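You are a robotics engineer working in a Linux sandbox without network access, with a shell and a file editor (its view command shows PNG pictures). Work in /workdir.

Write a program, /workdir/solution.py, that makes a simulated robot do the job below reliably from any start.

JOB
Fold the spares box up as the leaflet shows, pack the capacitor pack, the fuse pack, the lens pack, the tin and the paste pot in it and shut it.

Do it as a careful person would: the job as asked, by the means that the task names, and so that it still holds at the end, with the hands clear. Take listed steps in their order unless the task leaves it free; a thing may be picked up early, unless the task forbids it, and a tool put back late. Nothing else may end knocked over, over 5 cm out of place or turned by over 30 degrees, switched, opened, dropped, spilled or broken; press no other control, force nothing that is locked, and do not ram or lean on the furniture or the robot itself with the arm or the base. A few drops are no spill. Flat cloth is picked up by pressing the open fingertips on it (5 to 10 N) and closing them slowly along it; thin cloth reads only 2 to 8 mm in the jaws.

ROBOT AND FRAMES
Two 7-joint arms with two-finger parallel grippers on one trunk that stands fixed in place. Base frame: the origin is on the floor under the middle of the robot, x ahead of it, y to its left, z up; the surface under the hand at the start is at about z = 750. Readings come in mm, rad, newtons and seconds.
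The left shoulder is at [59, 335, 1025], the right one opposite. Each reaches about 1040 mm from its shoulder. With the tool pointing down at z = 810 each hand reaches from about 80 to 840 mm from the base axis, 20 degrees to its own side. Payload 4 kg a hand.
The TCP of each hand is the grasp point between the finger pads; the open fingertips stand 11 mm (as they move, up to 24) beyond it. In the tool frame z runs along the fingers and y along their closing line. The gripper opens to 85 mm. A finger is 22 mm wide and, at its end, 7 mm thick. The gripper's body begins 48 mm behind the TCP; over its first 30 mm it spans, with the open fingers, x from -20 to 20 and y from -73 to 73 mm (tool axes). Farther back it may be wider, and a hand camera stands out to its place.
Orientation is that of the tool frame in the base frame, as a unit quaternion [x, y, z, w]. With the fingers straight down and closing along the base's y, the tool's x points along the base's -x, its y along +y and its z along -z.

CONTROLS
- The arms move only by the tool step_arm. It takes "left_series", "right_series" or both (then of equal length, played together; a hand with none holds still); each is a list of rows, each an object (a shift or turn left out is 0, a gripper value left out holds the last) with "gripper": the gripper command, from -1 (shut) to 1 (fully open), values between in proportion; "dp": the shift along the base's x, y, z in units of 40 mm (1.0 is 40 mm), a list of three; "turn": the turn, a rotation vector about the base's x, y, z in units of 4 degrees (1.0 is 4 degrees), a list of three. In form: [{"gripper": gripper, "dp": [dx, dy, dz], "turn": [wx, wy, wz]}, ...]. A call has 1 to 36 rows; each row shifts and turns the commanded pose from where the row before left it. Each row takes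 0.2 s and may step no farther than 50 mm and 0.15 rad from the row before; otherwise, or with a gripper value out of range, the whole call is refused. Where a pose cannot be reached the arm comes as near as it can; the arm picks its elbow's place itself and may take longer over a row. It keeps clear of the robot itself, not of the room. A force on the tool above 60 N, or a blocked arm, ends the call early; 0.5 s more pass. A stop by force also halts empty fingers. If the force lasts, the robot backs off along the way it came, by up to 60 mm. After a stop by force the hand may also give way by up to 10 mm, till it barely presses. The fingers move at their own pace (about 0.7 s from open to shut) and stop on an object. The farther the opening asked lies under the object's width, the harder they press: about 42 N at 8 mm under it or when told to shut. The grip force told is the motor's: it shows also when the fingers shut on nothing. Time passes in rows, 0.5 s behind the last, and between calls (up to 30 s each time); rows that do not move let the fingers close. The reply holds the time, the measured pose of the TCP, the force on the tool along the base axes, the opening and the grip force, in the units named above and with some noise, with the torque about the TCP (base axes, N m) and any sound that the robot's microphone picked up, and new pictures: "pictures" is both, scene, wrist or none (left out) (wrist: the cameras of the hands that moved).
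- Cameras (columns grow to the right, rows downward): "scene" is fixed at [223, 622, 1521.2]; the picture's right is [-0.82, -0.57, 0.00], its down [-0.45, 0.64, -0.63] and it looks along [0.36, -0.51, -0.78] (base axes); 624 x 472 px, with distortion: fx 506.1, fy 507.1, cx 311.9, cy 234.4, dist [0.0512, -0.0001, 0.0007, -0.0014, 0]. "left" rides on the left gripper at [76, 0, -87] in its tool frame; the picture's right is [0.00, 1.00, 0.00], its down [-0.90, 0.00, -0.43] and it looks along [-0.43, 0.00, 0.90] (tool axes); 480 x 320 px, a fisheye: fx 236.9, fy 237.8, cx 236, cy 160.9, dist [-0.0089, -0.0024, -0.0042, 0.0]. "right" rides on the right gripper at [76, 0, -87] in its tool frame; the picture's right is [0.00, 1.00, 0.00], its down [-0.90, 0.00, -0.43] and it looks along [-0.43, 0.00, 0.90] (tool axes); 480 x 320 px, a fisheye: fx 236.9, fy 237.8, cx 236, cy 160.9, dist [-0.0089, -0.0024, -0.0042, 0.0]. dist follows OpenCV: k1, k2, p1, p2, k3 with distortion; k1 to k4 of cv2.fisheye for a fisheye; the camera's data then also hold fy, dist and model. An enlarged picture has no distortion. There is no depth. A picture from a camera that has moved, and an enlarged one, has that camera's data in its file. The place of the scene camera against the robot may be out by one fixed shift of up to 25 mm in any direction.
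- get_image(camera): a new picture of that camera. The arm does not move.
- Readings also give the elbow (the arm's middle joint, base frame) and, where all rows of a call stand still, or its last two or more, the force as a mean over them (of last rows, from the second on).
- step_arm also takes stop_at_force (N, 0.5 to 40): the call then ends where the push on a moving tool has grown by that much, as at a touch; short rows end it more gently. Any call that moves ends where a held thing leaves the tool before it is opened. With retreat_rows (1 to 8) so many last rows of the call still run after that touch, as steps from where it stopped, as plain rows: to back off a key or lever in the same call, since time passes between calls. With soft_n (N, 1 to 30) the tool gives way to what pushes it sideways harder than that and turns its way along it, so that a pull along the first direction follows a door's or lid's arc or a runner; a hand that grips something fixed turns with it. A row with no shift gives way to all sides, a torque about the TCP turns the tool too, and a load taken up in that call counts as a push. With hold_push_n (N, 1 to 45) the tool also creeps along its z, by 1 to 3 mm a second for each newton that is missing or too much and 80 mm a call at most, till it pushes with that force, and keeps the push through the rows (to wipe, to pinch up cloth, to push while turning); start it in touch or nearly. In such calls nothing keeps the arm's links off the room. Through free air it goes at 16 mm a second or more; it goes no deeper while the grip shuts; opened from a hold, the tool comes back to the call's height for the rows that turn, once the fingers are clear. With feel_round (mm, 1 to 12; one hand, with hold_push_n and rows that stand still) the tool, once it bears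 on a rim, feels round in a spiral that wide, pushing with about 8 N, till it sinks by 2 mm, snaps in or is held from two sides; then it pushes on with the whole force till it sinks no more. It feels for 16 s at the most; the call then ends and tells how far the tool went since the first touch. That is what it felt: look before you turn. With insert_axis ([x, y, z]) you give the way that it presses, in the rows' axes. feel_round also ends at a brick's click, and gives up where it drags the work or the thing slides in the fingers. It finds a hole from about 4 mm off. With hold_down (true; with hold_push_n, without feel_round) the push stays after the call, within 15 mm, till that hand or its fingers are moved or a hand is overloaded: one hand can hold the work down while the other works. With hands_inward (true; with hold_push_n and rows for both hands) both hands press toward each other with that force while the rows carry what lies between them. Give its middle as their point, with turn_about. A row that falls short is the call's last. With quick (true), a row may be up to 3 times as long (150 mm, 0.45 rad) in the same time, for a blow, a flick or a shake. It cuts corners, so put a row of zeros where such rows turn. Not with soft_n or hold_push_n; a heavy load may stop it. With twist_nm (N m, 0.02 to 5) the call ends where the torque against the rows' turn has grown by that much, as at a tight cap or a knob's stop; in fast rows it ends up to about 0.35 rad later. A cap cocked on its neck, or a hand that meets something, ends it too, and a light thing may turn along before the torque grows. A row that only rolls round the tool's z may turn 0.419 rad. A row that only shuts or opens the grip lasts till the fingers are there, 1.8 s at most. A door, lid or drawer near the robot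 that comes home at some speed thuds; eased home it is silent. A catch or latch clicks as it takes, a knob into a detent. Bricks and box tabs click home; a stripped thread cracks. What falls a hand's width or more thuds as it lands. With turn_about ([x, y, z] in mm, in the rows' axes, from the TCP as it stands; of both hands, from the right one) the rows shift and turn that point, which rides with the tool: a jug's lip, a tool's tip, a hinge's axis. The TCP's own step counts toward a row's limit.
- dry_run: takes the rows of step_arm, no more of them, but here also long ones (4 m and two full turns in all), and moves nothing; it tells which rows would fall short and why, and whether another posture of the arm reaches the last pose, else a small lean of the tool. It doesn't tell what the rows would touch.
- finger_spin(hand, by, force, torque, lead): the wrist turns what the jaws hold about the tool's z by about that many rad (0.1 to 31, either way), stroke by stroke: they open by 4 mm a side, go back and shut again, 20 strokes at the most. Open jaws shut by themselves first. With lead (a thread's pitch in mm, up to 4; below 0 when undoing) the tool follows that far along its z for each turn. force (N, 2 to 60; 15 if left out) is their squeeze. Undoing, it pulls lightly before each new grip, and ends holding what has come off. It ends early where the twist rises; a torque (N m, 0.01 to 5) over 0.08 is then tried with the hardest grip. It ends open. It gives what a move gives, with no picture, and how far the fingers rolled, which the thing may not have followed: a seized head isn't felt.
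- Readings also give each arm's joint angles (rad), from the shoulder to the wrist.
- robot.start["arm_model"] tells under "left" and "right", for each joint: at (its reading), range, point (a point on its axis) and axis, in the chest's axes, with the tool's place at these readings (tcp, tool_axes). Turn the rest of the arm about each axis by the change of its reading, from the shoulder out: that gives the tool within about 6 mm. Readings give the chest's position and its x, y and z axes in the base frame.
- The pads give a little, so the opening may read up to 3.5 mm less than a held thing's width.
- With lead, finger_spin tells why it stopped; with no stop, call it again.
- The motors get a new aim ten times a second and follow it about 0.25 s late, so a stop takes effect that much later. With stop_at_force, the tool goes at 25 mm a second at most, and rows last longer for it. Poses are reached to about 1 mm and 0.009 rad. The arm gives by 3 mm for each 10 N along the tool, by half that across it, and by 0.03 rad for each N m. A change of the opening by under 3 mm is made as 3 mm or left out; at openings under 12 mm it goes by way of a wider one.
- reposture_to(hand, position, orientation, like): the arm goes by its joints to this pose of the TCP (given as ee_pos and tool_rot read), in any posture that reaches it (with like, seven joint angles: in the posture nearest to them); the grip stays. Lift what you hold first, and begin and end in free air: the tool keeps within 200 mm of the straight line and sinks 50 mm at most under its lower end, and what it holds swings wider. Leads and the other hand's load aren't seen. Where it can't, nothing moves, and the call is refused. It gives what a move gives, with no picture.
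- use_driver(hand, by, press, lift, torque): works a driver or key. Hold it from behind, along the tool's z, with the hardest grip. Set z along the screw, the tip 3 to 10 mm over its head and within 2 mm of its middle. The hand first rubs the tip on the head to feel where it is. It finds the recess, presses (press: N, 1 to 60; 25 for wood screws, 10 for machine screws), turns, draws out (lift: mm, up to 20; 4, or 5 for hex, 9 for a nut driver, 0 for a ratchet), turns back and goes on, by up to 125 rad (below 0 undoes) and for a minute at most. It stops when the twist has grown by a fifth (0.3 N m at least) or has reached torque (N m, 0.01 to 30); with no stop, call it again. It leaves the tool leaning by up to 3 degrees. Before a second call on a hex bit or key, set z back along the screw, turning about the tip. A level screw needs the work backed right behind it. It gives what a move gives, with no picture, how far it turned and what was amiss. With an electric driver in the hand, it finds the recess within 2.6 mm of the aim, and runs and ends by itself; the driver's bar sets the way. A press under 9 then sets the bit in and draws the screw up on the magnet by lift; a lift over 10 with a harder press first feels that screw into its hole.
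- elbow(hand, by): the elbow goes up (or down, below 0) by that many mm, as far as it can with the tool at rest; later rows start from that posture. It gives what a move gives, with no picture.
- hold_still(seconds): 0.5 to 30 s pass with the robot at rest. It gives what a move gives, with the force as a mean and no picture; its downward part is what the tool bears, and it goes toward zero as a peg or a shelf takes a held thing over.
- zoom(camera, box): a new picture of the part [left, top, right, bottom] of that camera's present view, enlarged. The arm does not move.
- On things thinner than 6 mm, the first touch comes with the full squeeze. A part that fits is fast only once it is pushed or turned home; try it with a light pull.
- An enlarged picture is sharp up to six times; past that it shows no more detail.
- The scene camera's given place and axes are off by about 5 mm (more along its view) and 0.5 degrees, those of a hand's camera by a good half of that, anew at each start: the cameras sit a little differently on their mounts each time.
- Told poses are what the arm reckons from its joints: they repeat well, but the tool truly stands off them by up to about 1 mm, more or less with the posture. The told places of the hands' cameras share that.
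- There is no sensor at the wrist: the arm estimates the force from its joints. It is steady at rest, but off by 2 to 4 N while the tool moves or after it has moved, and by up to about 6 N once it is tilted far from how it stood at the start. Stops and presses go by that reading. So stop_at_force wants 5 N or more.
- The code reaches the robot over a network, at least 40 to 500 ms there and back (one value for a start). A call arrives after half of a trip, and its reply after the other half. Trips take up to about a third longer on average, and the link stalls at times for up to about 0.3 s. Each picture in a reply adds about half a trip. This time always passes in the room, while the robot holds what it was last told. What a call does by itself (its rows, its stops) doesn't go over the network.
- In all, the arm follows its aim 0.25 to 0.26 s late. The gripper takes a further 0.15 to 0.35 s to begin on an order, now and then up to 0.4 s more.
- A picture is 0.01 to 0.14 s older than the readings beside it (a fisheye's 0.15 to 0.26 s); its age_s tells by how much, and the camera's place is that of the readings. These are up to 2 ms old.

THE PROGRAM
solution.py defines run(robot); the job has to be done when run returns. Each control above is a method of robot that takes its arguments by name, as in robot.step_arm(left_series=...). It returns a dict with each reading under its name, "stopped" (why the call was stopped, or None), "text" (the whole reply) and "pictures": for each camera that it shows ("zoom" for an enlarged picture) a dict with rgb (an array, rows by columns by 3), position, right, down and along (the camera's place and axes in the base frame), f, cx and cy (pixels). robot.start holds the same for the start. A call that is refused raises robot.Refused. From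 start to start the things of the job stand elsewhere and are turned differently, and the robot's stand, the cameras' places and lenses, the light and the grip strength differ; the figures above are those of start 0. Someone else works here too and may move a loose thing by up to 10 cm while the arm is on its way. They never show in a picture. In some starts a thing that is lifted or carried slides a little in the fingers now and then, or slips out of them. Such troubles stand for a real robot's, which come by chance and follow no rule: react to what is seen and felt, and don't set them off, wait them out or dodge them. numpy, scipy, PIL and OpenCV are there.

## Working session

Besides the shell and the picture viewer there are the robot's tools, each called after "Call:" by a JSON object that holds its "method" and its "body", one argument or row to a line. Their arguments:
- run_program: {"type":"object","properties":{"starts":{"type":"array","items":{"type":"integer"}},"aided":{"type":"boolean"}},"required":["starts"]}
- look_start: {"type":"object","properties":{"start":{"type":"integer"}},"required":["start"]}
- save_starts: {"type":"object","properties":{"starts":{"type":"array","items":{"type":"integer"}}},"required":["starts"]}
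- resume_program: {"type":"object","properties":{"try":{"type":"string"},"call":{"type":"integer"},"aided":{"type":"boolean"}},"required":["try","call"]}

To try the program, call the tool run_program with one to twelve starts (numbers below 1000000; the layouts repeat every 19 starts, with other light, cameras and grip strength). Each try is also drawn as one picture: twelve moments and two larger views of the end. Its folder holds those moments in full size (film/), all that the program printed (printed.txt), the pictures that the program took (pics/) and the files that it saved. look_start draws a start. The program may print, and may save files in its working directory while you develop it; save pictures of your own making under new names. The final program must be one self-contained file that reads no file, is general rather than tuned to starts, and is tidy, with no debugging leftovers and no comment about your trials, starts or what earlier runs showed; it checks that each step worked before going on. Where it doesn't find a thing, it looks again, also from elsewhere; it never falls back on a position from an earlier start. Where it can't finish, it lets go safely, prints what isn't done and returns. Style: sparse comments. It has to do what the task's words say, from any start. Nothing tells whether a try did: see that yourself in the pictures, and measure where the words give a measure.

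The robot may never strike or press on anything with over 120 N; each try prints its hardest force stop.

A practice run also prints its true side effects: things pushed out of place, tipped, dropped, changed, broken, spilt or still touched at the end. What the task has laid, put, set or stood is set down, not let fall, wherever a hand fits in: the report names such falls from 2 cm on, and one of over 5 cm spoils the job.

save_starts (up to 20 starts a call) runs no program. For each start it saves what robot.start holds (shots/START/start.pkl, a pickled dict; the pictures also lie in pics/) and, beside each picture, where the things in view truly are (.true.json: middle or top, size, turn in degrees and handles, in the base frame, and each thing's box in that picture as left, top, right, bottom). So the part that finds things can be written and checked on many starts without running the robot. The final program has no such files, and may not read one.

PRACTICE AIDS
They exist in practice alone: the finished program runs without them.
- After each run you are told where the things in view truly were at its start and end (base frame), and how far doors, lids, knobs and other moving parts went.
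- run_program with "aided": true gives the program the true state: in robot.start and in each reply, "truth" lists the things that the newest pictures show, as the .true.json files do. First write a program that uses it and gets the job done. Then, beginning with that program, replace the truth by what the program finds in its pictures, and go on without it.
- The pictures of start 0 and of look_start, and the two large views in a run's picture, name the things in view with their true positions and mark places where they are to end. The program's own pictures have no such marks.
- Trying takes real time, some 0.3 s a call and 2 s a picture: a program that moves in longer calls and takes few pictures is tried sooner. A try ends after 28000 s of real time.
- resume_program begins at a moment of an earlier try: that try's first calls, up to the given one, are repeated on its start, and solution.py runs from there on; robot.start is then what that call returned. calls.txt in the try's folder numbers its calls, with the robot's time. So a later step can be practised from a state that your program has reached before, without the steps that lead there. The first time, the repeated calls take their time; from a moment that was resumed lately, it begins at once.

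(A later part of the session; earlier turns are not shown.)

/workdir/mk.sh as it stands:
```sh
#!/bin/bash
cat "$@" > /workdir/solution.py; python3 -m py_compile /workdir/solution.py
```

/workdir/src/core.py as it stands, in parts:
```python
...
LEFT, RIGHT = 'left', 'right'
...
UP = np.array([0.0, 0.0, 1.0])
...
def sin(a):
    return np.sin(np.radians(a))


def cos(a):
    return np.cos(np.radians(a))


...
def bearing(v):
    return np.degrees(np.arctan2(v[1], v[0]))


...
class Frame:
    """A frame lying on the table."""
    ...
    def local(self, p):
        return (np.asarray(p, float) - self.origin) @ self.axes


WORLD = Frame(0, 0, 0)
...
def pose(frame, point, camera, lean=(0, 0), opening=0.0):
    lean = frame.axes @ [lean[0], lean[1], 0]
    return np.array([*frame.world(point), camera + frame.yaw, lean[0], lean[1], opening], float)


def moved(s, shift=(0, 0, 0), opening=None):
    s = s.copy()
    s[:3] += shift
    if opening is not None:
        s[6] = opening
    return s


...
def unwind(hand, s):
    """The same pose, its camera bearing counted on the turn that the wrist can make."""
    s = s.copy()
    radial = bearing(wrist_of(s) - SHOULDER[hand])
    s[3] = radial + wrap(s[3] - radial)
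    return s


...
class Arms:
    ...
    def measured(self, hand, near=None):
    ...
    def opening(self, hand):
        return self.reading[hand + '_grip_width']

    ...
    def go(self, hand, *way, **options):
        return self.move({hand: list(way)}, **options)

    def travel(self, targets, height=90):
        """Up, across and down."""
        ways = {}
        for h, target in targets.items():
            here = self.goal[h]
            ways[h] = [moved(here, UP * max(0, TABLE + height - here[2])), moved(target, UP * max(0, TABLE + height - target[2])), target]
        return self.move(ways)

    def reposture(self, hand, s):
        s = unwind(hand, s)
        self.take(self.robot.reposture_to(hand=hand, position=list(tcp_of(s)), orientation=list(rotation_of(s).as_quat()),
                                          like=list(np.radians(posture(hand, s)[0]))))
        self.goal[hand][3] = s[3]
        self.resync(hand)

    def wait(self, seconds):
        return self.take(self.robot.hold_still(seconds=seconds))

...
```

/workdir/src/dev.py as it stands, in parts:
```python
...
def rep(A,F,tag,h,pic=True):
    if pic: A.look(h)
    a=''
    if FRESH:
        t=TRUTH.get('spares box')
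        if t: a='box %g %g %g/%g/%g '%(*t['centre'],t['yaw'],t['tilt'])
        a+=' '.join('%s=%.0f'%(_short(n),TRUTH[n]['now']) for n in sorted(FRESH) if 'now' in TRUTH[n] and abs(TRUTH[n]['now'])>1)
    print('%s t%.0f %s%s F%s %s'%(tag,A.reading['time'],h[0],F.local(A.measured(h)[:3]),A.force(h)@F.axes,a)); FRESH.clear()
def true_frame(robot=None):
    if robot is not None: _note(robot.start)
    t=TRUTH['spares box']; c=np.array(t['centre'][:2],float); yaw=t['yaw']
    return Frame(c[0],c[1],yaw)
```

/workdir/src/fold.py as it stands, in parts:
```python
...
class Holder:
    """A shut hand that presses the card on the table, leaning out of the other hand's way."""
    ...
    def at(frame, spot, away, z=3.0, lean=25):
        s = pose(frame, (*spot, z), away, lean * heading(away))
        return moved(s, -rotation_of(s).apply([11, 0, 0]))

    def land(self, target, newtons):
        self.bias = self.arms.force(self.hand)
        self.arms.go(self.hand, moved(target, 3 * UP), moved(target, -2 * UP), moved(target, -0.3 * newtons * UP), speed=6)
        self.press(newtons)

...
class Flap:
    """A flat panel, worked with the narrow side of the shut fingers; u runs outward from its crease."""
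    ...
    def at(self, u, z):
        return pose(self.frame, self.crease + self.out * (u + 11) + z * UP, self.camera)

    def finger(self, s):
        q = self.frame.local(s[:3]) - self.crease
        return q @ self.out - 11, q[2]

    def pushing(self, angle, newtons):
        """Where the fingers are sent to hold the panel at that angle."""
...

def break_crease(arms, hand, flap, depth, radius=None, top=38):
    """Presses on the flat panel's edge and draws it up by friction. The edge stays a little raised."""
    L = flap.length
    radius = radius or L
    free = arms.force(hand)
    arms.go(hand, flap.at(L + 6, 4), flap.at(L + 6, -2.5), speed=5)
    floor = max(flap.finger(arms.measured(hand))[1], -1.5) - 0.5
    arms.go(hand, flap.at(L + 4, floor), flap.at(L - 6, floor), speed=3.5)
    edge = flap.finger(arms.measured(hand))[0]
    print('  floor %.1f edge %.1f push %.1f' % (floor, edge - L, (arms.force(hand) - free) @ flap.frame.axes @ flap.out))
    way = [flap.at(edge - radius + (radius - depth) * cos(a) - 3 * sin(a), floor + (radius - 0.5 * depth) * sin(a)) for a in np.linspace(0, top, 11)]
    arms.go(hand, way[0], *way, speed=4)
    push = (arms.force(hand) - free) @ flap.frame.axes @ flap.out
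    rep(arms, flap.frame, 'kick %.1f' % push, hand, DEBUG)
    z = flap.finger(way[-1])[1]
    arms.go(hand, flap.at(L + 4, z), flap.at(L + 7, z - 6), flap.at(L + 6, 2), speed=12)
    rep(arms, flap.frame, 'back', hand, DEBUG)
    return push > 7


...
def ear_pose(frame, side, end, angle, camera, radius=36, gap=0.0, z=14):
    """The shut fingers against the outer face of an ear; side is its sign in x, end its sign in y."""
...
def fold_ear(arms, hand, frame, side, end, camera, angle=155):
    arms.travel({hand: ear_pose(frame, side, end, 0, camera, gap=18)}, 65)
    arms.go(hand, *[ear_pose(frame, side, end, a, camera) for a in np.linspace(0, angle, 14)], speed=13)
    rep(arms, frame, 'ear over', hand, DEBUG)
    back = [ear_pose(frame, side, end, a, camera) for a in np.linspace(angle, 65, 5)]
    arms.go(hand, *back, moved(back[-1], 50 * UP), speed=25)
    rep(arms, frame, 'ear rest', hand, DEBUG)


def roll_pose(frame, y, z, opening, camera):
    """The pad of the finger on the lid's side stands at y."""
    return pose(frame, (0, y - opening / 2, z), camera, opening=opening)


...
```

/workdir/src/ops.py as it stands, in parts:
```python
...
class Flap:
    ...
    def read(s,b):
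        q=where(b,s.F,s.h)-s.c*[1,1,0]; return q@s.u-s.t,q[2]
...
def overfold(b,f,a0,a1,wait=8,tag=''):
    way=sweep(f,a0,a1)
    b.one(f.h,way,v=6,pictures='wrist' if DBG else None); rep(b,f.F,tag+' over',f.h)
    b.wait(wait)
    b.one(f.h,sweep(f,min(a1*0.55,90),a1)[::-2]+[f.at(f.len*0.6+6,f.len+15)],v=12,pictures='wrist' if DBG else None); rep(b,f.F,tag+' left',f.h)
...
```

Call:
{"method": "resume_program", "body": {
  "try": "021_start9",
  "call": 13,
  "aided": true
}}

```text
start 9: the program ran to its end; ended at 52 s after 16 calls; force stops 0; side effects: spares is still touched; picture: runs/026_start9/film.png
truly, at the start (base frame, mm): spares box middle [425.0, 140.0, 752.0], turned -33.0 degrees; capacitor pack middle [446.0, -188.0, 767.0], turned -65.0 degrees; spares box inside top [426.0, 142.0, 753.0], turned -33.0 degrees; fuse pack middle [281.0, -240.0, 764.0], turned -58.0 degrees; lens pack middle [386.0, -255.0, 765.0], turned -67.0 degrees; tin middle [354.0, -196.0, 764.0], turned -56.0 degrees; paste pot middle [314.0, -301.0, 766.0], turned -56.0 degrees; spares box front wall middle [373.0, 62.0, 752.0], turned to -0.0 degrees (shut 90.0, open 0.0); spares box wall top middle [358.0, 40.0, 752.0], turned to -0.0 degrees (shut 90.0, open 0.0); spares box inner wall middle [344.0, 19.0, 752.0], turned to 0.0 degrees (shut 90.0, open 0.0); spares box right front ear middle [475.0, -9.0, 752.0], turned to -0.0 degrees (shut 90.0, open 0.0); spares box left front ear middle [268.0, 128.0, 752.0], turned to 0.0 degrees (shut 90.0, open 0.0); spares box right side middle [528.0, 72.0, 752.0], turned to -0.0 degrees (shut 90.0, open 0.0); spares box left side middle [321.0, 209.0, 752.0], turned to 0.0 degrees (shut 90.0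, open 0.0); spares box back wall middle [477.0, 219.0, 752.0], turned to -0.0 degrees (shut 90.0, open 0.0); black parts tray middle [371.0, -227.0, 755.0], turned -62.0 degrees
truly, at the end (base frame, mm): spares box middle [425.0, 140.0, 752.0], turned -33.0 degrees; capacitor pack middle [446.0, -188.0, 767.0], turned -65.0 degrees; spares box inside top [426.0, 142.0, 753.0], turned -33.0 degrees; fuse pack middle [281.0, -240.0, 764.0], turned -58.0 degrees; paste pot middle [314.0, -301.0, 766.0], turned -56.0 degrees; spares box left side middle [342.0, 195.0, 774.0], turned to 95.6 degrees (shut 90.0, open 0.0); spares box front wall middle [373.0, 62.0, 752.0], turned to 0.0 degrees (shut 90.0, open 0.0); spares box left back ear middle [375.0, 277.0, 776.0], turned to -44.3 degrees (shut 90.0, open 0.0); spares box right side middle [529.0, 72.0, 752.0], turned to 0.1 degrees (shut 90.0, open 0.0); spares box wall top middle [359.0, 40.0, 752.0], turned to -0.0 degrees (shut 90.0, open 0.0); spares box right front ear middle [475.0, -9.0, 752.0], turned to 0.0 degrees (shut 90.0, open 0.0); spares box left front ear middle [277.0, 132.0, 776.0], turned to -44.2 degrees (shut 90.0, open 0.0); spares box inner wall middle [345.0, 19.0, 752.0], turned to -0.0 degrees (shut 90.0, open 0.0); spares box back wall middle [477.0, 219.0, 752.0], turned to 0.1 degrees (shut 90.0, open 0.0); spares box right back ear middle [580.0, 150.0, 752.0], turned to 0.1 degrees (shut 90.0, open 0.0); spares box left lid wing middle [433.0, 358.0, 752.0], turned to -0.0 degrees (shut 90.0, open 0.0)
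truly, parts that move: spares box front wall turns from 90 (shut) to 0 (open) degrees: -0 at the start, -0 to -0 on the way, 0 at the end; spares box wall top turns from 90 (shut) to 0 (open) degrees: -0 at the start, -0 to -0 on the way, -0 at the end; spares box inner wall turns from 90 (shut) to 0 (open) degrees: 0 at the start, 0 to 0 on the way, -0 at the end; spares box right front ear turns from 90 (shut) to 0 (open) degrees: -0 at the start, -0 to -0 on the way, 0 at the end; spares box left front ear turns from 90 (shut) to 0 (open) degrees: 0 at the start, -78.9 to 0 on the way, -44.2 at the end; spares box right side turns from 90 (shut) to 0 (open) degrees: -0 at the start, -0 to 0.1 on the way, 0.1 at the end; spares box left side turns from 90 (shut) to 0 (open) degrees: 0 at the start, 0 to 161.8 on the way, 95.6 at the end; spares box back wall turns from 90 (shut) to 0 (open) degrees: -0 at the start, -0 to 0.3 on the way, 0.1 at the end
over 142 t29 l[-88.2  18.5  23.9] F[-8.7  0.5  8.3] box 425 140 752/-33/0 LBear=-10 LFear=-10 Lside=140
over 150 t30 l[-86.1  18.5  21.2] F[-11.2   0.8  15.4] box 425 140 752/-33/0 LBear=-24 LFear=-24 Lside=146
over 158 t31 l[-83.6  18.4  17.8] F[-11.7  -0.9  19.5] box 425 140 752/-33/0 LBear=-52 LFear=-52 Lside=154
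over 165 t33 l[-81.4  18.3  13.1] F[-11.6  -1.5  24.3] box 425 140 752/-33/0 LBear=-79 LFear=-79 Lside=161
over 170 t34 l[-81.1  18.5  12.6] F[-14.8  -1.8  36.8] box 425 140 752/-33/0 LBear=-79 LFear=-79 Lside=162
held t39 l[-80.8  18.6  12.7] F[-14.3  -2.1  36.1] box 425 140 752/-33/0 LBear=-79 LFear=-79 Lside=162
rest t41 l[-141.5   19.5   57. ] F[-0.6  1.4 -3. ] box 425 140 752/-33/0 LBear=-44 LFear=-44 Lside=96
rest t52 l[-141.8   19.5   56.5] F[-0.9  1.1 -2.6] box 425 140 752/-33/0 LBear=-44 LFear=-44 Lside=96
```

```bash
cd /workdir
python3 - <<'E'
s=open('src/fold.py').read()
s=s[:s.index('def roll_pose')]
s=s.replace('''def break_crease(''','''def overfold(arms, hand, flap, angle, seconds):
    def reached():
        u, z = flap.finger(arms.measured(hand))
        return np.degrees(np.arctan2(z - 1.5, u)) + 2.6
    aim = angle + 3
    arms.go(hand, *[flap.pushing(a, 6) for a in np.linspace(12, 130, 13)], flap.pushing(140, 9), flap.pushing(aim, 15), speed=9)
    for _ in range(2):
        if abs(reached() - angle) > 1:
            aim += 1.4 * (angle - reached())
            arms.go(hand, flap.pushing(aim, 15))
    rep(arms, flap.frame, 'over %.1f' % reached(), hand, DEBUG)
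    arms.wait(seconds)
    back = [flap.pushing(a, 0) for a in np.linspace(angle, 75, 5)]
    arms.go(hand, *back, moved(back[-1], flap.frame.axes @ flap.out * 5 + 25 * UP), speed=20)
    rep(arms, flap.frame, 'rest', hand, DEBUG)


def break_crease(''')
s=s.replace("ear_pose(frame, side, end, 0, camera, gap=18)","ear_pose(frame, side, end, -40, camera, gap=8)").replace("np.linspace(0, angle, 14)","np.linspace(-40, angle, 16)")
open('src/fold.py','w').write(s)
E
cat > exp/f8.py <<'E'
DEBUG=True
def jaws(F,a,b,x=0):
    a,b=np.array(a,float),np.array(b,float); d=b-a; c=(a+b)/2
    return pose(F,(x,*c),0,(0,-bearing(d)),np.linalg.norm(d))
def run(robot):
    A=Arms(robot); F=true_frame(robot); F=Frame(425.0,140.2,-33.5)
    A.reposture(RIGHT,pose(WORLD,(420,-200,250),0,opening=85))
    f=Flap(F,(-101.5,20),180,45,0)
    H=Holder(A,RIGHT); hp=H.at(F,(30,-25),-45)
    A.travel({LEFT:f.at(51,12),RIGHT:moved(hp,10*UP)})
    H.land(hp,35)
    break_crease(A,LEFT,f,12)
    overfold(A,LEFT,f,151,6)
    f=Flap(F,(101.5,-20),0,45,180)
    H=Holder(A,LEFT); hp=H.at(F,(-30,25),110)
    A.travel({RIGHT:f.at(51,12),LEFT:moved(hp,10*UP)})
    H.land(hp,35)
    break_crease(A,RIGHT,f,12)
    overfold(A,RIGHT,f,151,6)
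    fold_ear(A,RIGHT,F,1,-1,90)
    fold_ear(A,RIGHT,F,-1,-1,0)
    def W(y,z,x=0): return pose(F,(x,y,z),0)
    X=-96.2-11
    A.travel({RIGHT:W(-154,10,X-6)},65)
    A.go(RIGHT,W(-154,4,X-6),W(-154,-2.5,X-6),speed=5); floor=F.local(A.measured(RIGHT)[:3])[2]-0.5
    A.go(RIGHT,W(-154,floor,X-4),W(-154,floor,X+5),speed=3.5); rep(A,F,'feel',RIGHT,0); e=F.local(A.measured(RIGHT)[:3])[0]
    arc=lambda a: W(-71.5-3-79.5*cos(a),floor+79.5*sin(a),e+8)
    A.go(RIGHT,*[arc(a) for a in (0,0,5,10,15,20,25,30)],speed=4)
    A.go(RIGHT,*[arc(a) for a in range(40,81,10)],speed=10); rep(A,F,'80',RIGHT)
    A.go(RIGHT,moved(arc(80),F.axes@[-15,0,0]),W(-140,85,X-5),W(-175,65,-60),W(-175,30),speed=35); rep(A,F,'off',RIGHT)
    arc=lambda a,dz=10: W(-71.5-93.5*cos(a)-1.5*sin(a)-7+1,1.5+93.5*sin(a)-dz)
    A.go(RIGHT,*[arc(a) for a in (25,32,40,48,56)],*[arc(a,dz) for a,dz in ((64,13),(72,18),(80,24))],W(-82,66),speed=10); rep(A,F,'up',RIGHT)
    A.go(RIGHT,W(-72,66),speed=6); rep(A,F,'c2',RIGHT)
    A.go(RIGHT,W(-62,66),W(-52,64),speed=6); rep(A,F,'c2',RIGHT)
    A.go(RIGHT,W(-44,57),W(-40,46),speed=6); rep(A,F,'flat',RIGHT)
    A.go(RIGHT,W(-38,34),speed=6); rep(A,F,'c3',RIGHT)
    A.go(RIGHT,W(-40,24),speed=6); rep(A,F,'c3b',RIGHT)
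    A.wait(2)
    A.go(RIGHT,W(-36,45),W(-36,70),W(-50,100),speed=15); rep(A,F,'rest',RIGHT)
E
./mk.sh src/core.py src/dev.py src/fold.py exp/f8.py
```

```text
(no output)
```

Call:
{"method": "run_program", "body": {
  "starts": [9],
  "aided": true
}}

```text
start 9: the program ran to its end; ended at 123 s after 68 calls; force stops 0; side effects: spares is still touched; picture: runs/027_start9/film.png
truly, at the start (base frame, mm): spares box middle [425.0, 140.0, 752.0], turned -33.0 degrees; capacitor pack middle [446.0, -188.0, 767.0], turned -65.0 degrees; spares box inside top [426.0, 142.0, 753.0], turned -33.0 degrees; fuse pack middle [281.0, -240.0, 764.0], turned -58.0 degrees; lens pack middle [386.0, -255.0, 765.0], turned -67.0 degrees; tin middle [354.0, -196.0, 764.0], turned -56.0 degrees; paste pot middle [314.0, -301.0, 766.0], turned -56.0 degrees; spares box front wall middle [373.0, 62.0, 752.0], turned to -0.0 degrees (shut 90.0, open 0.0); spares box wall top middle [358.0, 40.0, 752.0], turned to -0.0 degrees (shut 90.0, open 0.0); spares box inner wall middle [344.0, 19.0, 752.0], turned to 0.0 degrees (shut 90.0, open 0.0); spares box right front ear middle [475.0, -9.0, 752.0], turned to -0.0 degrees (shut 90.0, open 0.0); spares box left front ear middle [268.0, 128.0, 752.0], turned to 0.0 degrees (shut 90.0, open 0.0); spares box right side middle [528.0, 72.0, 752.0], turned to -0.0 degrees (shut 90.0, open 0.0); spares box left side middle [321.0, 209.0, 752.0], turned to 0.0 degrees (shut 90.0, open 0.0); spares box back wall middle [477.0, 219.0, 752.0], turned to -0.0 degrees (shut 90.0, open 0.0); black parts tray middle [371.0, -227.0, 755.0], turned -62.0 degrees
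truly, at the end (base frame, mm): spares box middle [428.0, 140.0, 752.0], turned -33.0 degrees; capacitor pack middle [446.0, -188.0, 767.0], turned -65.0 degrees; spares box inside top [429.0, 142.0, 753.0], turned -33.0 degrees; fuse pack middle [281.0, -240.0, 764.0], turned -58.0 degrees; lens pack middle [386.0, -255.0, 765.0], turned -67.0 degrees; tin middle [354.0, -196.0, 764.0], turned -56.0 degrees; paste pot middle [314.0, -301.0, 766.0], turned -56.0 degrees; spares box inner wall middle [377.0, 61.0, 817.0], turned to 1.3 degrees (shut 90.0, open 0.0); spares box left side middle [340.0, 197.0, 774.0], turned to 82.0 degrees (shut 90.0, open 0.0); spares box back wall middle [479.0, 220.0, 752.0], turned to 0.3 degrees (shut 90.0, open 0.0); spares box wall top middle [375.0, 58.0, 792.0], turned to 40.9 degrees (shut 90.0, open 0.0); spares box left front ear middle [324.0, 121.0, 778.0], turned to 81.9 degrees (shut 90.0, open 0.0); spares box front wall middle [382.0, 69.0, 770.0], turned to 54.7 degrees (shut 90.0, open 0.0); spares box left back ear middle [373.0, 279.0, 771.0], turned to -40.4 degrees (shut 90.0, open 0.0); spares box right front ear middle [454.0, 40.0, 778.0], turned to 85.6 degrees (shut 90.0, open 0.0); spares box right side middle [516.0, 84.0, 774.0], turned to 82.4 degrees (shut 90.0, open 0.0)
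truly, parts that move: spares box front wall turns from 90 (shut) to 0 (open) degrees: -0 at the start, -0 to 95.7 on the way, 54.7 at the end; spares box wall top turns from 90 (shut) to 0 (open) degrees: -0 at the start, -0 to 74 on the way, 40.9 at the end; spares box inner wall turns from 90 (shut) to 0 (open) degrees: 0 at the start, 0 to 11.4 on the way, 1.3 at the end; spares box right front ear turns from 90 (shut) to 0 (open) degrees: -0 at the start, -75.7 to 165.1 on the way, 85.6 at the end; spares box left front ear turns from 90 (shut) to 0 (open) degrees: 0 at the start, -72.6 to 155.6 on the way, 81.9 at the end; spares box right side turns from 90 (shut) to 0 (open) degrees: -0 at the start, -0 to 159.9 on the way, 82.4 at the end; spares box left side turns from 90 (shut) to 0 (open) degrees: 0 at the start, 0 to 158.8 on the way, 82 at the end; spares box back wall turns from 90 (shut) to 0 (open) degrees: -0 at the start, -0 to 0.3 on the way, 0.3 at the end
e=159
rest t39 l[-131.2   19.7   58.2] F[ 0.   2.3 -1.3] box 425 140 752/-33/0 LBear=-40 LFear=-40 Lside=94
  floor -0.3 edge -0.6 push 6.2
kick 11.5 t57 r[148.6 -19.7  26.6] F[11.6  2.2  4.9] box 425 140 752/-34/0 LBear=-40 LFear=-40 Lside=94 Rside=36
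back t58 r[164.8 -19.9   2.5] F[-1.2  0.9  1. ] box 425 140 752/-34/0 LBear=-40 LFear=-40 Lside=94 Rside=13
over 152.7 t64 r[ 82.6 -19.4  18.7] F[ 2.9 -6.4 20.3] box 425 140 752/-34/0 LBear=-40 LFear=-40 Lside=94 RBear=-47 RFear=-47 Rside=152
rest t73 r[131.1 -20.   58. ] F[-0.7 -1.2 -0.4] box 425 140 752/-34/0 LBear=-40 LFear=-40 Lside=94 RBear=-42 RFear=-42 Rside=94
ear over t81 r[ 79.4 -39.5  13.9] F[-1.6 -0.1  1.3] box 425 140 752/-34/0 LBear=-40 LFear=-40 Lside=94 RBear=-42 RFear=165 Rside=85
ear rest t84 r[ 79.4 -94.9  63.2] F[-0.7  0.2  1.4] box 425 140 752/-34/0 LBear=-40 LFear=-40 Lside=94 RFear=86 Rside=84
ear over t92 r[-75.3 -41.7  13.6] F[-0.7 -1.4  1.1] box 425 140 752/-34/0 LBear=-40 LFear=155 Lside=88 RBear=-42 RFear=86 Rside=84
ear rest t94 r[-77.  -95.3  62.8] F[-1.9  0.5 -0.6] box 425 140 752/-34/0 LBear=-40 LFear=81 Lside=87 RBear=-42 RFear=86 Rside=84
feel t99 r[-108.1 -153.8    0.1] F[-11.  -2.   3.] 
80 t105 r[-105.   -90.8   77.7] F[-7.7 -3.2  1.9] box 427 140 752/-33/0 Fwall=71 Iwall=5 LBear=-40 LFear=87 Lside=85 RBear=-42 RFear=86 Rside=84 Wtop=6
off t107 r[   0.8 -175.3   29.7] F[-2.2 -0.1  0.8] box 428 140 752/-33/0 Fwall=32 LBear=-40 LFear=81 Lside=85 RFear=86 Rside=84
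up t112 r[  0.7 -82.4  65.7] F[-0.1 -2.4  2.3] box 428 140 752/-33/0 Fwall=88 Iwall=5 LBear=-40 LFear=89 Lside=84 RFear=89 Rside=84 Wtop=5
c2 t113 r[  0.9 -74.2  64.6] F[-1.3 -3.9  0.7] box 428 140 752/-33/0 Fwall=91 Iwall=8 LBear=-40 LFear=97 Lside=84 RFear=98 Rside=84 Wtop=11
c2 t114 r[  1.5 -55.6  63.7] F[-1.4 -8.1  2.5] box 428 140 752/-33/0 Fwall=95 Iwall=11 LBear=-40 LFear=133 Lside=82 RFear=140 Rside=83 Wtop=32
flat t116 r[  1.6 -40.6  50.5] F[-1.6 -5.2  8.1] box 428 140 752/-33/0 Fwall=95 Iwall=11 LBear=-40 LFear=140 Lside=82 RBear=-42 RFear=143 Rside=82 Wtop=70
c3 t117 r[  1.5 -40.3  49.9] F[ -2.9 -16.5  30. ] box 428 140 752/-33/0 Fwall=96 Iwall=9 LBear=-40 LFear=141 Lside=82 RBear=-42 RFear=145 Rside=82 Wtop=72
c3b t118 r[  1.6 -40.2  49.6] F[ -3.  -19.   43.7] box 428 140 752/-33/0 Fwall=96 Iwall=8 LBear=-40 LFear=142 Lside=82 RBear=-42 RFear=146 Rside=82 Wtop=73
rest t123 r[  0.5 -50.  100.2] F[-0.6  0.3 -0.4] box 428 140 752/-33/0 Fwall=55 Iwall=1 LBear=-40 LFear=82 Lside=82 RFear=86 Rside=82 Wtop=41
```

```bash
cd /workdir
head -8 runs/027_start9/printed.txt | cut -c1-200; sed -n '46,56p' runs/027_start9/calls.txt | tr '\n' ';'
```

```text
  floor -0.5 edge 0.1 push 9.0
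kick 20.3 t22 l[-151.8   18.8   22.9] F[-21.6   6.3   6.5] box 425 140 752/-33/0 Lside=30
back t24 l[-164.5   18.9    2.8] F[-0.7  1.3  2.9] box 425 140 752/-33/0 Lside=10
over 159.0 t30 l[-82.3  18.5  14.7] F[-7.3  2.2 11.7] box 425 140 752/-33/0 LBear=-71 LFear=-71 Lside=159
rest t39 l[-131.2   19.7   58.2] F[ 0.   2.3 -1.3] box 425 140 752/-33/0 LBear=-40 LFear=-40 Lside=94
  floor -0.3 edge -0.6 push 6.2
kick 11.5 t57 r[148.6 -19.7  26.6] F[11.6  2.2  4.9] box 425 140 752/-34/0 LBear=-40 LFear=-40 Lside=94 Rside=36
back t58 r[164.8 -19.9   2.5] F[-1.2  0.9  1. ] box 425 140 752/-34/0 LBear=-40 LFear=-40 Lside=94 Rside=13
46 95.9 s step_arm;47 97.3 s step_arm;48 98.9 s step_arm;49 102.3 s step_arm;50 104.9 s step_arm;51 105.0 s get_image;52 107.1 s step_arm;53 107.2 s get_image;54 111.5 s step_arm;55 111.6 s get_image;56 112.7 s step_arm;
```

```bash
cd /workdir; cat > exp/f9.py <<'E'
DEBUG=True
def run(robot):
    A=Arms(robot); F=Frame(427.7,140.2,-33.0)
    def W(y,z,x=0): return pose(F,(x,y,z),0)
    A.goal[RIGHT]=unwind(RIGHT,pose(Frame(425.0,140.2,-33.5),(0,-175,30),0))
    for s in (-1,1):
        A.travel({RIGHT:W(-45,32,s*122)},75)
        A.go(RIGHT,W(-45,32,s*111),speed=4); rep(A,F,'nudge',RIGHT)
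        A.go(RIGHT,W(-45,32,s*120)); rep(A,F,'left',RIGHT)
    A.travel({RIGHT:W(-175,30)},75)
    arc=lambda a,dz=10: W(-71.5-93.5*cos(a)-1.5*sin(a)-7+1,1.5+93.5*sin(a)-dz)
    A.go(RIGHT,*[arc(a) for a in (25,32,40,48,56)],*[arc(a,dz) for a,dz in ((64,12),(72,15),(80,18))],W(-80,76),speed=10); rep(A,F,'up',RIGHT)
    A.go(RIGHT,W(-68,76),W(-58,73),speed=6); rep(A,F,'c2 30',RIGHT)
    A.go(RIGHT,W(-49,62),speed=6); rep(A,F,'c2 60',RIGHT)
    A.go(RIGHT,W(-46,47),speed=6); rep(A,F,'flat',RIGHT)
    A.go(RIGHT,W(-48,36),speed=6); rep(A,F,'c3 25',RIGHT)
    A.go(RIGHT,W(-50,29),speed=6); rep(A,F,'c3 50',RIGHT)
    A.go(RIGHT,W(-54,24),speed=6); rep(A,F,'c3 70',RIGHT)
    A.wait(2)
    A.go(RIGHT,W(-44,40),W(-40,70),W(-50,100),speed=15); rep(A,F,'rest',RIGHT)
E
./mk.sh src/core.py src/dev.py src/fold.py exp/f9.py
```

```text
(no output)
```

Call:
{"method": "resume_program", "body": {
  "try": "027_start9",
  "call": 53,
  "aided": true
}}

```text
start 9: the program ran to its end; ended at 137 s after 28 calls; force stops 0; side effects: spares is still touched; picture: runs/028_start9/film.png
truly, at the start (base frame, mm): spares box middle [425.0, 140.0, 752.0], turned -33.0 degrees; capacitor pack middle [446.0, -188.0, 767.0], turned -65.0 degrees; spares box inside top [426.0, 142.0, 753.0], turned -33.0 degrees; fuse pack middle [281.0, -240.0, 764.0], turned -58.0 degrees; lens pack middle [386.0, -255.0, 765.0], turned -67.0 degrees; tin middle [354.0, -196.0, 764.0], turned -56.0 degrees; paste pot middle [314.0, -301.0, 766.0], turned -56.0 degrees; spares box front wall middle [373.0, 62.0, 752.0], turned to -0.0 degrees (shut 90.0, open 0.0); spares box wall top middle [358.0, 40.0, 752.0], turned to -0.0 degrees (shut 90.0, open 0.0); spares box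 inner wall middle [344.0, 19.0, 752.0], turned to 0.0 degrees (shut 90.0, open 0.0); spares box right front ear middle [475.0, -9.0, 752.0], turned to -0.0 degrees (shut 90.0, open 0.0); spares box left front ear middle [268.0, 128.0, 752.0], turned to 0.0 degrees (shut 90.0, open 0.0); spares box right side middle [528.0, 72.0, 752.0], turned to -0.0 degrees (shut 90.0, open 0.0); spares box left side middle [321.0, 209.0, 752.0], turned to 0.0 degrees (shut 90.0, open 0.0); spares box back wall middle [477.0, 219.0, 752.0], turned to -0.0 degrees (shut 90.0, open 0.0); black parts tray middle [371.0, -227.0, 755.0], turned -62.0 degrees
truly, at the end (base frame, mm): spares box middle [428.0, 140.0, 752.0], turned -33.0 degrees; capacitor pack middle [446.0, -188.0, 767.0], turned -65.0 degrees; spares box inside top [429.0, 142.0, 753.0], turned -33.0 degrees; fuse pack middle [281.0, -240.0, 764.0], turned -58.0 degrees; lens pack middle [386.0, -255.0, 765.0], turned -67.0 degrees; tin middle [354.0, -196.0, 764.0], turned -56.0 degrees; paste pot middle [314.0, -301.0, 766.0], turned -56.0 degrees; spares box inner wall middle [381.0, 68.0, 813.0], turned to 11.8 degrees (shut 90.0, open 0.0); spares box left side middle [343.0, 195.0, 774.0], turned to 91.6 degrees (shut 90.0, open 0.0); spares box back wall middle [478.0, 220.0, 752.0], turned to 0.3 degrees (shut 90.0, open 0.0); spares box wall top middle [375.0, 57.0, 790.0], turned to 56.7 degrees (shut 90.0, open 0.0); spares box left front ear middle [330.0, 121.0, 773.0], turned to 88.5 degrees (shut 90.0, open 0.0); spares box left back ear middle [376.0, 277.0, 774.0], turned to -40.3 degrees (shut 90.0, open 0.0); spares box front wall middle [382.0, 68.0, 769.0], turned to 52.0 degrees (shut 90.0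, open 0.0); spares box right front ear middle [452.0, 43.0, 774.0], turned to 87.8 degrees (shut 90.0, open 0.0); spares box right side middle [513.0, 86.0, 774.0], turned to 90.6 degrees (shut 90.0, open 0.0)
truly, parts that move: spares box front wall turns from 90 (shut) to 0 (open) degrees: -0 at the start, -0 to 90.7 on the way, 52 at the end; spares box wall top turns from 90 (shut) to 0 (open) degrees: -0 at the start, -0 to 99.3 on the way, 56.7 at the end; spares box inner wall turns from 90 (shut) to 0 (open) degrees: 0 at the start, 0 to 27.7 on the way, 11.8 at the end; spares box right front ear turns from 90 (shut) to 0 (open) degrees: -0 at the start, -75.7 to 165.1 on the way, 87.8 at the end; spares box left front ear turns from 90 (shut) to 0 (open) degrees: 0 at the start, -72.6 to 155.6 on the way, 88.5 at the end; spares box right side turns from 90 (shut) to 0 (open) degrees: -0 at the start, -0 to 159.9 on the way, 90.6 at the end; spares box left side turns from 90 (shut) to 0 (open) degrees: 0 at the start, 0 to 158.8 on the way, 91.6 at the end; spares box back wall turns from 90 (shut) to 0 (open) degrees: -0 at the start, -0 to 0.3 on the way, 0.3 at the end
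nudge t111 r[-113.6  -45.3   31.8] F[-6.3  0.7  1.9] box 428 140 752/-33/0 Fwall=32 LBear=-40 LFear=88 Lside=92 RFear=86 Rside=84
left t112 r[-118.8  -45.1   31.6] F[-1.4 -1.1  1.5] box 428 140 752/-33/0 Fwall=32 LBear=-40 LFear=88 Lside=92 RFear=86 Rside=84
nudge t116 r[112.8 -45.   31.5] F[0.8 0.9 1.1] box 428 140 752/-33/0 Fwall=32 LBear=-40 LFear=88 Lside=92 RBear=-42 RFear=86 Rside=91
left t117 r[120.3 -44.6  31.9] F[-0.7  0.7 -0.8] box 428 140 752/-33/0 Fwall=32 LBear=-40 LFear=88 Lside=92 RBear=-42 RFear=86 Rside=91
up t124 r[  0.8 -80.1  75.8] F[-1.3 -1.8  0.5] box 428 140 752/-33/0 Fwall=89 Iwall=5 LBear=-40 LFear=90 Lside=92 RFear=90 Rside=90 Wtop=6
c2 30 t126 r[  1.1 -60.4  72.3] F[-2.8 -4.7  2. ] box 428 140 752/-33/0 Fwall=91 Iwall=12 LBear=-40 LFear=91 Lside=92 RFear=92 Rside=90 Wtop=25
c2 60 t127 r[  0.8 -50.7  63.4] F[-1.5 -5.4  3.5] box 428 140 752/-33/0 Fwall=91 Iwall=12 LBear=-40 LFear=91 Lside=92 RFear=92 Rside=90 Wtop=47
flat t128 r[  1.  -45.7  50.4] F[-1.6 -2.1  5.5] box 428 140 752/-33/0 Fwall=91 Iwall=11 LBear=-40 LFear=91 Lside=92 RFear=92 Rside=90 Wtop=76
c3 25 t130 r[  0.8 -45.5  41.4] F[-1.4  0.4  8.9] box 428 140 752/-33/0 Fwall=91 Iwall=10 LBear=-40 LFear=91 Lside=92 RFear=91 Rside=90 Wtop=98
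c3 50 t131 r[  1.  -45.9  38.9] F[-2.  -0.4 15.1] box 428 140 752/-33/0 Fwall=91 Iwall=16 LBear=-40 LFear=90 Lside=92 RFear=91 Rside=90 Wtop=99
c3 70 t132 r[  1.  -47.1  36.3] F[-2.   3.  16.9] box 428 140 752/-33/0 Fwall=91 Iwall=26 LBear=-40 LFear=90 Lside=92 RFear=90 Rside=90 Wtop=99
rest t137 r[  0.9 -50.3 100.1] F[-0.4  1.   0.4] box 428 140 752/-33/0 Fwall=52 Iwall=12 LBear=-40 LFear=88 Lside=92 RFear=88 Rside=91 Wtop=57
```

```bash
cd /workdir
tail -6 runs/028_start9/calls.txt | tr '\n' ';'; cat > exp/f10.py <<'E'
DEBUG=True
def jaws(F,a,b,x=0):
    a,b=np.array(a,float),np.array(b,float); d=b-a; c=(a+b)/2
    return pose(F,(x,*c),0,(0,-bearing(d)),np.linalg.norm(d))
def run(robot):
    A=Arms(robot); F=Frame(427.7,140.2,-33.0)
    def W(y,z,x=0): return pose(F,(x,y,z),0)
    A.goal[RIGHT]=unwind(RIGHT,W(-54,24))
    for y,z in ((-54,19),(-55,14),(-58,10),(-62,8)):
        A.go(RIGHT,W(y,z),speed=6); rep(A,F,'c3',RIGHT)
    A.wait(2)
    A.go(RIGHT,W(-44,30),W(-40,70),W(-50,100),speed=15); rep(A,F,'rest',RIGHT)
E
./mk.sh src/core.py src/dev.py src/fold.py exp/f10.py
```

```text
76 130.9 s get_image;77 132.0 s step_arm;78 132.1 s get_image;79 134.8 s hold_still;80 137.0 s step_arm;81 137.1 s get_image;
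```

Call:
{"method": "resume_program", "body": {
  "try": "028_start9",
  "call": 78,
  "aided": true
}}

```text
start 9: the program ran to its end; ended at 141 s after 11 calls; force stops 0; side effects: spares is still touched; picture: runs/029_start9/film.png
truly, at the start (base frame, mm): spares box middle [425.0, 140.0, 752.0], turned -33.0 degrees; capacitor pack middle [446.0, -188.0, 767.0], turned -65.0 degrees; spares box inside top [426.0, 142.0, 753.0], turned -33.0 degrees; fuse pack middle [281.0, -240.0, 764.0], turned -58.0 degrees; lens pack middle [386.0, -255.0, 765.0], turned -67.0 degrees; tin middle [354.0, -196.0, 764.0], turned -56.0 degrees; paste pot middle [314.0, -301.0, 766.0], turned -56.0 degrees; spares box front wall middle [373.0, 62.0, 752.0], turned to -0.0 degrees (shut 90.0, open 0.0); spares box wall top middle [358.0, 40.0, 752.0], turned to -0.0 degrees (shut 90.0, open 0.0); spares box inner wall middle [344.0, 19.0, 752.0], turned to 0.0 degrees (shut 90.0, open 0.0); spares box right front ear middle [475.0, -9.0, 752.0], turned to -0.0 degrees (shut 90.0, open 0.0); spares box left front ear middle [268.0, 128.0, 752.0], turned to 0.0 degrees (shut 90.0, open 0.0); spares box right side middle [528.0, 72.0, 752.0], turned to -0.0 degrees (shut 90.0, open 0.0); spares box left side middle [321.0, 209.0, 752.0], turned to 0.0 degrees (shut 90.0, open 0.0); spares box back wall middle [477.0, 219.0, 752.0], turned to -0.0 degrees (shut 90.0, open 0.0); black parts tray middle [371.0, -227.0, 755.0], turned -62.0 degrees
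truly, at the end (base frame, mm): spares box middle [428.0, 140.0, 752.0], turned -33.0 degrees; capacitor pack middle [446.0, -188.0, 767.0], turned -65.0 degrees; spares box inside top [428.0, 141.0, 753.0], turned -33.0 degrees; fuse pack middle [281.0, -240.0, 764.0], turned -58.0 degrees; lens pack middle [386.0, -255.0, 765.0], turned -67.0 degrees; tin middle [354.0, -196.0, 764.0], turned -56.0 degrees; paste pot middle [314.0, -301.0, 766.0], turned -56.0 degrees; spares box inner wall middle [385.0, 73.0, 807.0], turned to 31.8 degrees (shut 90.0, open 0.0); spares box left side middle [343.0, 194.0, 774.0], turned to 91.7 degrees (shut 90.0, open 0.0); spares box back wall middle [478.0, 219.0, 752.0], turned to 0.3 degrees (shut 90.0, open 0.0); spares box wall top middle [375.0, 57.0, 790.0], turned to 57.4 degrees (shut 90.0, open 0.0); spares box left front ear middle [330.0, 121.0, 773.0], turned to 88.5 degrees (shut 90.0, open 0.0); spares box left back ear middle [376.0, 277.0, 774.0], turned to -40.3 degrees (shut 90.0, open 0.0); spares box front wall middle [381.0, 68.0, 769.0], turned to 51.9 degrees (shut 90.0, open 0.0); spares box right front ear middle [452.0, 42.0, 774.0], turned to 87.8 degrees (shut 90.0, open 0.0); spares box right side middle [513.0, 85.0, 774.0], turned to 90.6 degrees (shut 90.0, open 0.0)
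truly, parts that move: spares box front wall turns from 90 (shut) to 0 (open) degrees: -0 at the start, -0 to 90.7 on the way, 51.9 at the end; spares box wall top turns from 90 (shut) to 0 (open) degrees: -0 at the start, -0 to 99.4 on the way, 57.4 at the end; spares box inner wall turns from 90 (shut) to 0 (open) degrees: 0 at the start, 0 to 59.4 on the way, 31.8 at the end; spares box right front ear turns from 90 (shut) to 0 (open) degrees: -0 at the start, -0 to 91.5 on the way, 87.8 at the end; spares box left front ear turns from 90 (shut) to 0 (open) degrees: 0 at the start, 0 to 91.2 on the way, 88.5 at the end; spares box right side turns from 90 (shut) to 0 (open) degrees: -0 at the start, -0 to 90.7 on the way, 90.6 at the end; spares box left side turns from 90 (shut) to 0 (open) degrees: 0 at the start, 0 to 92 on the way, 91.7 at the end; spares box back wall turns from 90 (shut) to 0 (open) degrees: -0 at the start, -0 to 0.3 on the way, 0.3 at the end
c3 t133 r[  0.8 -44.9  33.1] F[-1.4  4.8 18.9] box 428 140 752/-33/0 Fwall=91 Iwall=36 LBear=-40 LFear=90 Lside=92 RBear=-42 RFear=90 Rside=90 Wtop=99
c3 t134 r[  1.  -44.9  24.2] F[-2.5  9.3 12.9] box 428 140 752/-33/0 Fwall=90 Iwall=56 LBear=-40 LFear=90 Lside=92 RBear=-42 RFear=90 Rside=90 Wtop=99
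c3 t135 r[  1.1 -44.9  23.5] F[-2.1 11.1 16.3] box 428 140 752/-33/0 Fwall=90 Iwall=57 LBear=-40 LFear=90 Lside=92 RBear=-42 RFear=90 Rside=91 Wtop=99
c3 t136 r[  1.  -45.4  23.3] F[-1.9 15.1 16.9] box 428 140 752/-33/0 Fwall=89 Iwall=58 LBear=-40 LFear=90 Lside=92 RBear=-42 RFear=90 Rside=91 Wtop=98
rest t141 r[  1.  -50.9  99.1] F[-1.2  0.2 -0.7] box 428 140 752/-33/0 Fwall=52 Iwall=32 LBear=-40 LFear=88 Lside=92 RFear=88 Rside=91 Wtop=57
```

```bash
cd /workdir; tail -2 runs/029_start9/calls.txt | tr '\n' ';'; cat > exp/f11.py <<'E'
DEBUG=True
def jaws(F,a,b,x=0):
    a,b=np.array(a,float),np.array(b,float); d=b-a; c=(a+b)/2
    return pose(F,(x,*c),0,(0,-bearing(d)),np.linalg.norm(d))
def run(robot):
    A=Arms(robot); F=Frame(427.7,140.2,-33.0)
    def W(y,z,x=0): return pose(F,(x,y,z),0)
    A.goal[RIGHT]=unwind(RIGHT,W(-50,100))
    A.go(RIGHT,jaws(F,(-135,60),(-82,116)),jaws(F,(-112,24),(-60,82))); rep(A,F,'set',RIGHT)
    A.go(RIGHT,jaws(F,(-71,28),(-22,82)),speed=10); rep(A,F,'wall',RIGHT)
    A.go(RIGHT,jaws(F,(-71,28),(-27,56)),speed=5,spin=5); rep(A,F,'on',RIGHT)
    for a,b in (((-71,28),(-32,35)),((-71,25),(-42,25)),((-71,21),(-54,21))):
        A.go(RIGHT,jaws(F,a,b),speed=3,spin=4); rep(A,F,'down w%.1f'%A.opening(RIGHT),RIGHT)
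    A.go(RIGHT,W(-68,21),W(-68,21),W(-68,21),W(-68,21)); rep(A,F,'shut w%.1f'%A.opening(RIGHT),RIGHT)
    A.wait(1); rep(A,F,'shut w%.1f'%A.opening(RIGHT),RIGHT,0)
    A.go(RIGHT,moved(W(-68,21),opening=40)); rep(A,F,'open',RIGHT)
    A.go(RIGHT,moved(W(-68,100),opening=40)); rep(A,F,'rest',RIGHT)
E
./mk.sh src/core.py src/dev.py src/fold.py exp/f11.py
```

```text
88 140.9 s step_arm;89 141.0 s get_image;
```

Call:
{"method": "resume_program", "body": {
  "try": "029_start9",
  "call": 89,
  "aided": true
}}

```text
start 9: the program ran to its end; ended at 158 s after 19 calls; force stops 0; side effects: spares is still touched; picture: runs/030_start9/film.png
truly, at the start (base frame, mm): spares box middle [425.0, 140.0, 752.0], turned -33.0 degrees; capacitor pack middle [446.0, -188.0, 767.0], turned -65.0 degrees; spares box inside top [426.0, 142.0, 753.0], turned -33.0 degrees; fuse pack middle [281.0, -240.0, 764.0], turned -58.0 degrees; lens pack middle [386.0, -255.0, 765.0], turned -67.0 degrees; tin middle [354.0, -196.0, 764.0], turned -56.0 degrees; paste pot middle [314.0, -301.0, 766.0], turned -56.0 degrees; spares box front wall middle [373.0, 62.0, 752.0], turned to -0.0 degrees (shut 90.0, open 0.0); spares box wall top middle [358.0, 40.0, 752.0], turned to -0.0 degrees (shut 90.0, open 0.0); spares box inner wall middle [344.0, 19.0, 752.0], turned to 0.0 degrees (shut 90.0, open 0.0); spares box right front ear middle [475.0, -9.0, 752.0], turned to -0.0 degrees (shut 90.0, open 0.0); spares box left front ear middle [268.0, 128.0, 752.0], turned to 0.0 degrees (shut 90.0, open 0.0); spares box right side middle [528.0, 72.0, 752.0], turned to -0.0 degrees (shut 90.0, open 0.0); spares box left side middle [321.0, 209.0, 752.0],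 turned to 0.0 degrees (shut 90.0, open 0.0); spares box back wall middle [477.0, 219.0, 752.0], turned to -0.0 degrees (shut 90.0, open 0.0); black parts tray middle [371.0, -227.0, 755.0], turned -62.0 degrees
truly, at the end (base frame, mm): spares box middle [428.0, 140.0, 752.0], turned -33.0 degrees; capacitor pack middle [446.0, -188.0, 767.0], turned -65.0 degrees; spares box inside top [429.0, 141.0, 753.0], turned -33.0 degrees; fuse pack middle [281.0, -240.0, 764.0], turned -58.0 degrees; lens pack middle [386.0, -255.0, 765.0], turned -67.0 degrees; tin middle [354.0, -196.0, 764.0], turned -56.0 degrees; paste pot middle [314.0, -301.0, 766.0], turned -56.0 degrees; spares box inner wall middle [385.0, 73.0, 807.0], turned to 33.5 degrees (shut 90.0, open 0.0); spares box left side middle [343.0, 194.0, 774.0], turned to 91.6 degrees (shut 90.0, open 0.0); spares box back wall middle [478.0, 219.0, 752.0], turned to 0.3 degrees (shut 90.0, open 0.0); spares box wall top middle [375.0, 57.0, 790.0], turned to 57.4 degrees (shut 90.0, open 0.0); spares box front wall middle [382.0, 68.0, 769.0], turned to 52.0 degrees (shut 90.0, open 0.0); spares box left front ear middle [330.0, 121.0, 773.0], turned to 88.5 degrees (shut 90.0, open 0.0); spares box left back ear middle [376.0, 277.0, 774.0], turned to -40.3 degrees (shut 90.0, open 0.0); spares box right front ear middle [452.0, 42.0, 774.0], turned to 87.7 degrees (shut 90.0, open 0.0); spares box right side middle [513.0, 86.0, 774.0], turned to 90.6 degrees (shut 90.0, open 0.0)
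truly, parts that move: spares box front wall turns from 90 (shut) to 0 (open) degrees: -0 at the start, -0 to 90.6 on the way, 52 at the end; spares box wall top turns from 90 (shut) to 0 (open) degrees: -0 at the start, -0 to 99.4 on the way, 57.4 at the end; spares box inner wall turns from 90 (shut) to 0 (open) degrees: 0 at the start, 0 to 60.8 on the way, 33.5 at the end; spares box right front ear turns from 90 (shut) to 0 (open) degrees: -0 at the start, -0 to 87.7 on the way, 87.7 at the end; spares box left front ear turns from 90 (shut) to 0 (open) degrees: 0 at the start, 0 to 90.3 on the way, 88.5 at the end; spares box right side turns from 90 (shut) to 0 (open) degrees: -0 at the start, -0 to 90.7 on the way, 90.6 at the end; spares box left side turns from 90 (shut) to 0 (open) degrees: 0 at the start, 0 to 91.7 on the way, 91.6 at the end; spares box back wall turns from 90 (shut) to 0 (open) degrees: -0 at the start, -0 to 0.3 on the way, 0.3 at the end
set t144 r[  1.1 -86.8  51.8] F[-0.3  1.4 -1.1] box 428 140 752/-33/0 Fwall=52 Iwall=32 LBear=-40 LFear=88 Lside=92 RBear=-42 Rside=91 Wtop=57
wall t146 r[  0.2 -50.   54.1] F[ 0.1 -2.1 -1. ] box 428 140 752/-33/0 Fwall=82 Iwall=32 LBear=-40 LFear=89 Lside=92 RBear=-42 Rside=91 Wtop=57
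on t147 r[  0.3 -51.2  40.1] F[-0.9 -2.  -2.5] box 428 140 752/-33/0 Fwall=86 Iwall=32 LBear=-40 LFear=90 Lside=92 RBear=-42 Rside=91 Wtop=58
down w40.3 t149 r[  0.6 -52.7  32.1] F[-1.6 -2.6  2.3] box 428 140 752/-33/0 Fwall=90 Iwall=38 LBear=-40 LFear=90 Lside=92 RBear=-42 Rside=91 Wtop=74
down w30.1 t151 r[  1.  -57.9  27.3] F[-0.7 -3.5  7.1] box 428 140 752/-33/0 Fwall=90 Iwall=44 LBear=-40 LFear=90 Lside=92 RBear=-42 Rside=91 Wtop=89
down w20.0 t152 r[  1.4 -63.1  23.7] F[-1.5 -1.   7.9] box 428 140 752/-33/0 Fwall=90 Iwall=56 LBear=-40 LFear=90 Lside=92 RBear=-42 Rside=91 Wtop=97
shut w18.4 t154 r[  1.3 -64.5  23.2] F[-0.9  4.4  3.4] box 428 140 752/-33/0 Fwall=89 Iwall=61 LBear=-40 LFear=90 Lside=92 RBear=-42 Rside=91 Wtop=98
shut w17.9 t155 r[  1.3 -64.6  23.3] F[-0.6  4.4  3.5] 
open t157 r[  1.8 -67.3  22.1] F[-0.1  2.9  4.5] box 428 140 752/-33/0 Fwall=88 Iwall=49 LBear=-40 LFear=90 Lside=92 RBear=-42 Rside=91 Wtop=95
rest t158 r[  0.6 -69.6  98.9] F[ 0.1 -0.2 -0.7] box 428 140 752/-33/0 Fwall=52 Iwall=34 LBear=-40 LFear=88 Lside=92 RBear=-42 Rside=91 Wtop=57
```

```bash
cd /workdir; cat runs/030_start9/calls.txt | tail -19| tr '\n' ';'; cat > exp/f12.py <<'E'
DEBUG=True
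def run(robot):
    A=Arms(robot); F=Frame(427.7,140.2,-33.0)
    def W(y,z,w=0,x=0): return pose(F,(x,y,z),0,opening=w)
    A.goal[RIGHT]=unwind(RIGHT,W(-68,21,40))
    A.go(RIGHT,W(-57,21,40),W(-57,7,36),speed=6); rep(A,F,'low',RIGHT)
    A.go(RIGHT,W(-60,7,26),speed=3); rep(A,F,'w%.1f'%A.opening(RIGHT),RIGHT)
    A.go(RIGHT,W(-64,7,16),speed=3); rep(A,F,'w%.1f'%A.opening(RIGHT),RIGHT)
    A.go(RIGHT,W(-68,7),W(-68,7),W(-68,7),W(-68,7)); rep(A,F,'shut w%.1f'%A.opening(RIGHT),RIGHT)
    A.wait(1); rep(A,F,'shut w%.1f'%A.opening(RIGHT),RIGHT)
    A.go(RIGHT,W(-68,7,30)); rep(A,F,'open',RIGHT)
    A.go(RIGHT,W(-68,100,30)); rep(A,F,'rest',RIGHT)
E
./mk.sh src/core.py src/dev.py src/fold.py exp/f12.py
```

```text
90 144.1 s step_arm;91 144.2 s get_image;92 145.6 s step_arm;93 145.8 s get_image;94 147.2 s step_arm;95 147.3 s get_image;96 149.2 s step_arm;97 149.3 s get_image;98 150.6 s step_arm;99 150.7 s get_image;100 151.9 s step_arm;101 152.1 s get_image;102 153.5 s step_arm;103 153.6 s get_image;104 155.3 s hold_still;105 156.6 s step_arm;106 156.7 s get_image;107 157.8 s step_arm;108 157.9 s get_image;
```

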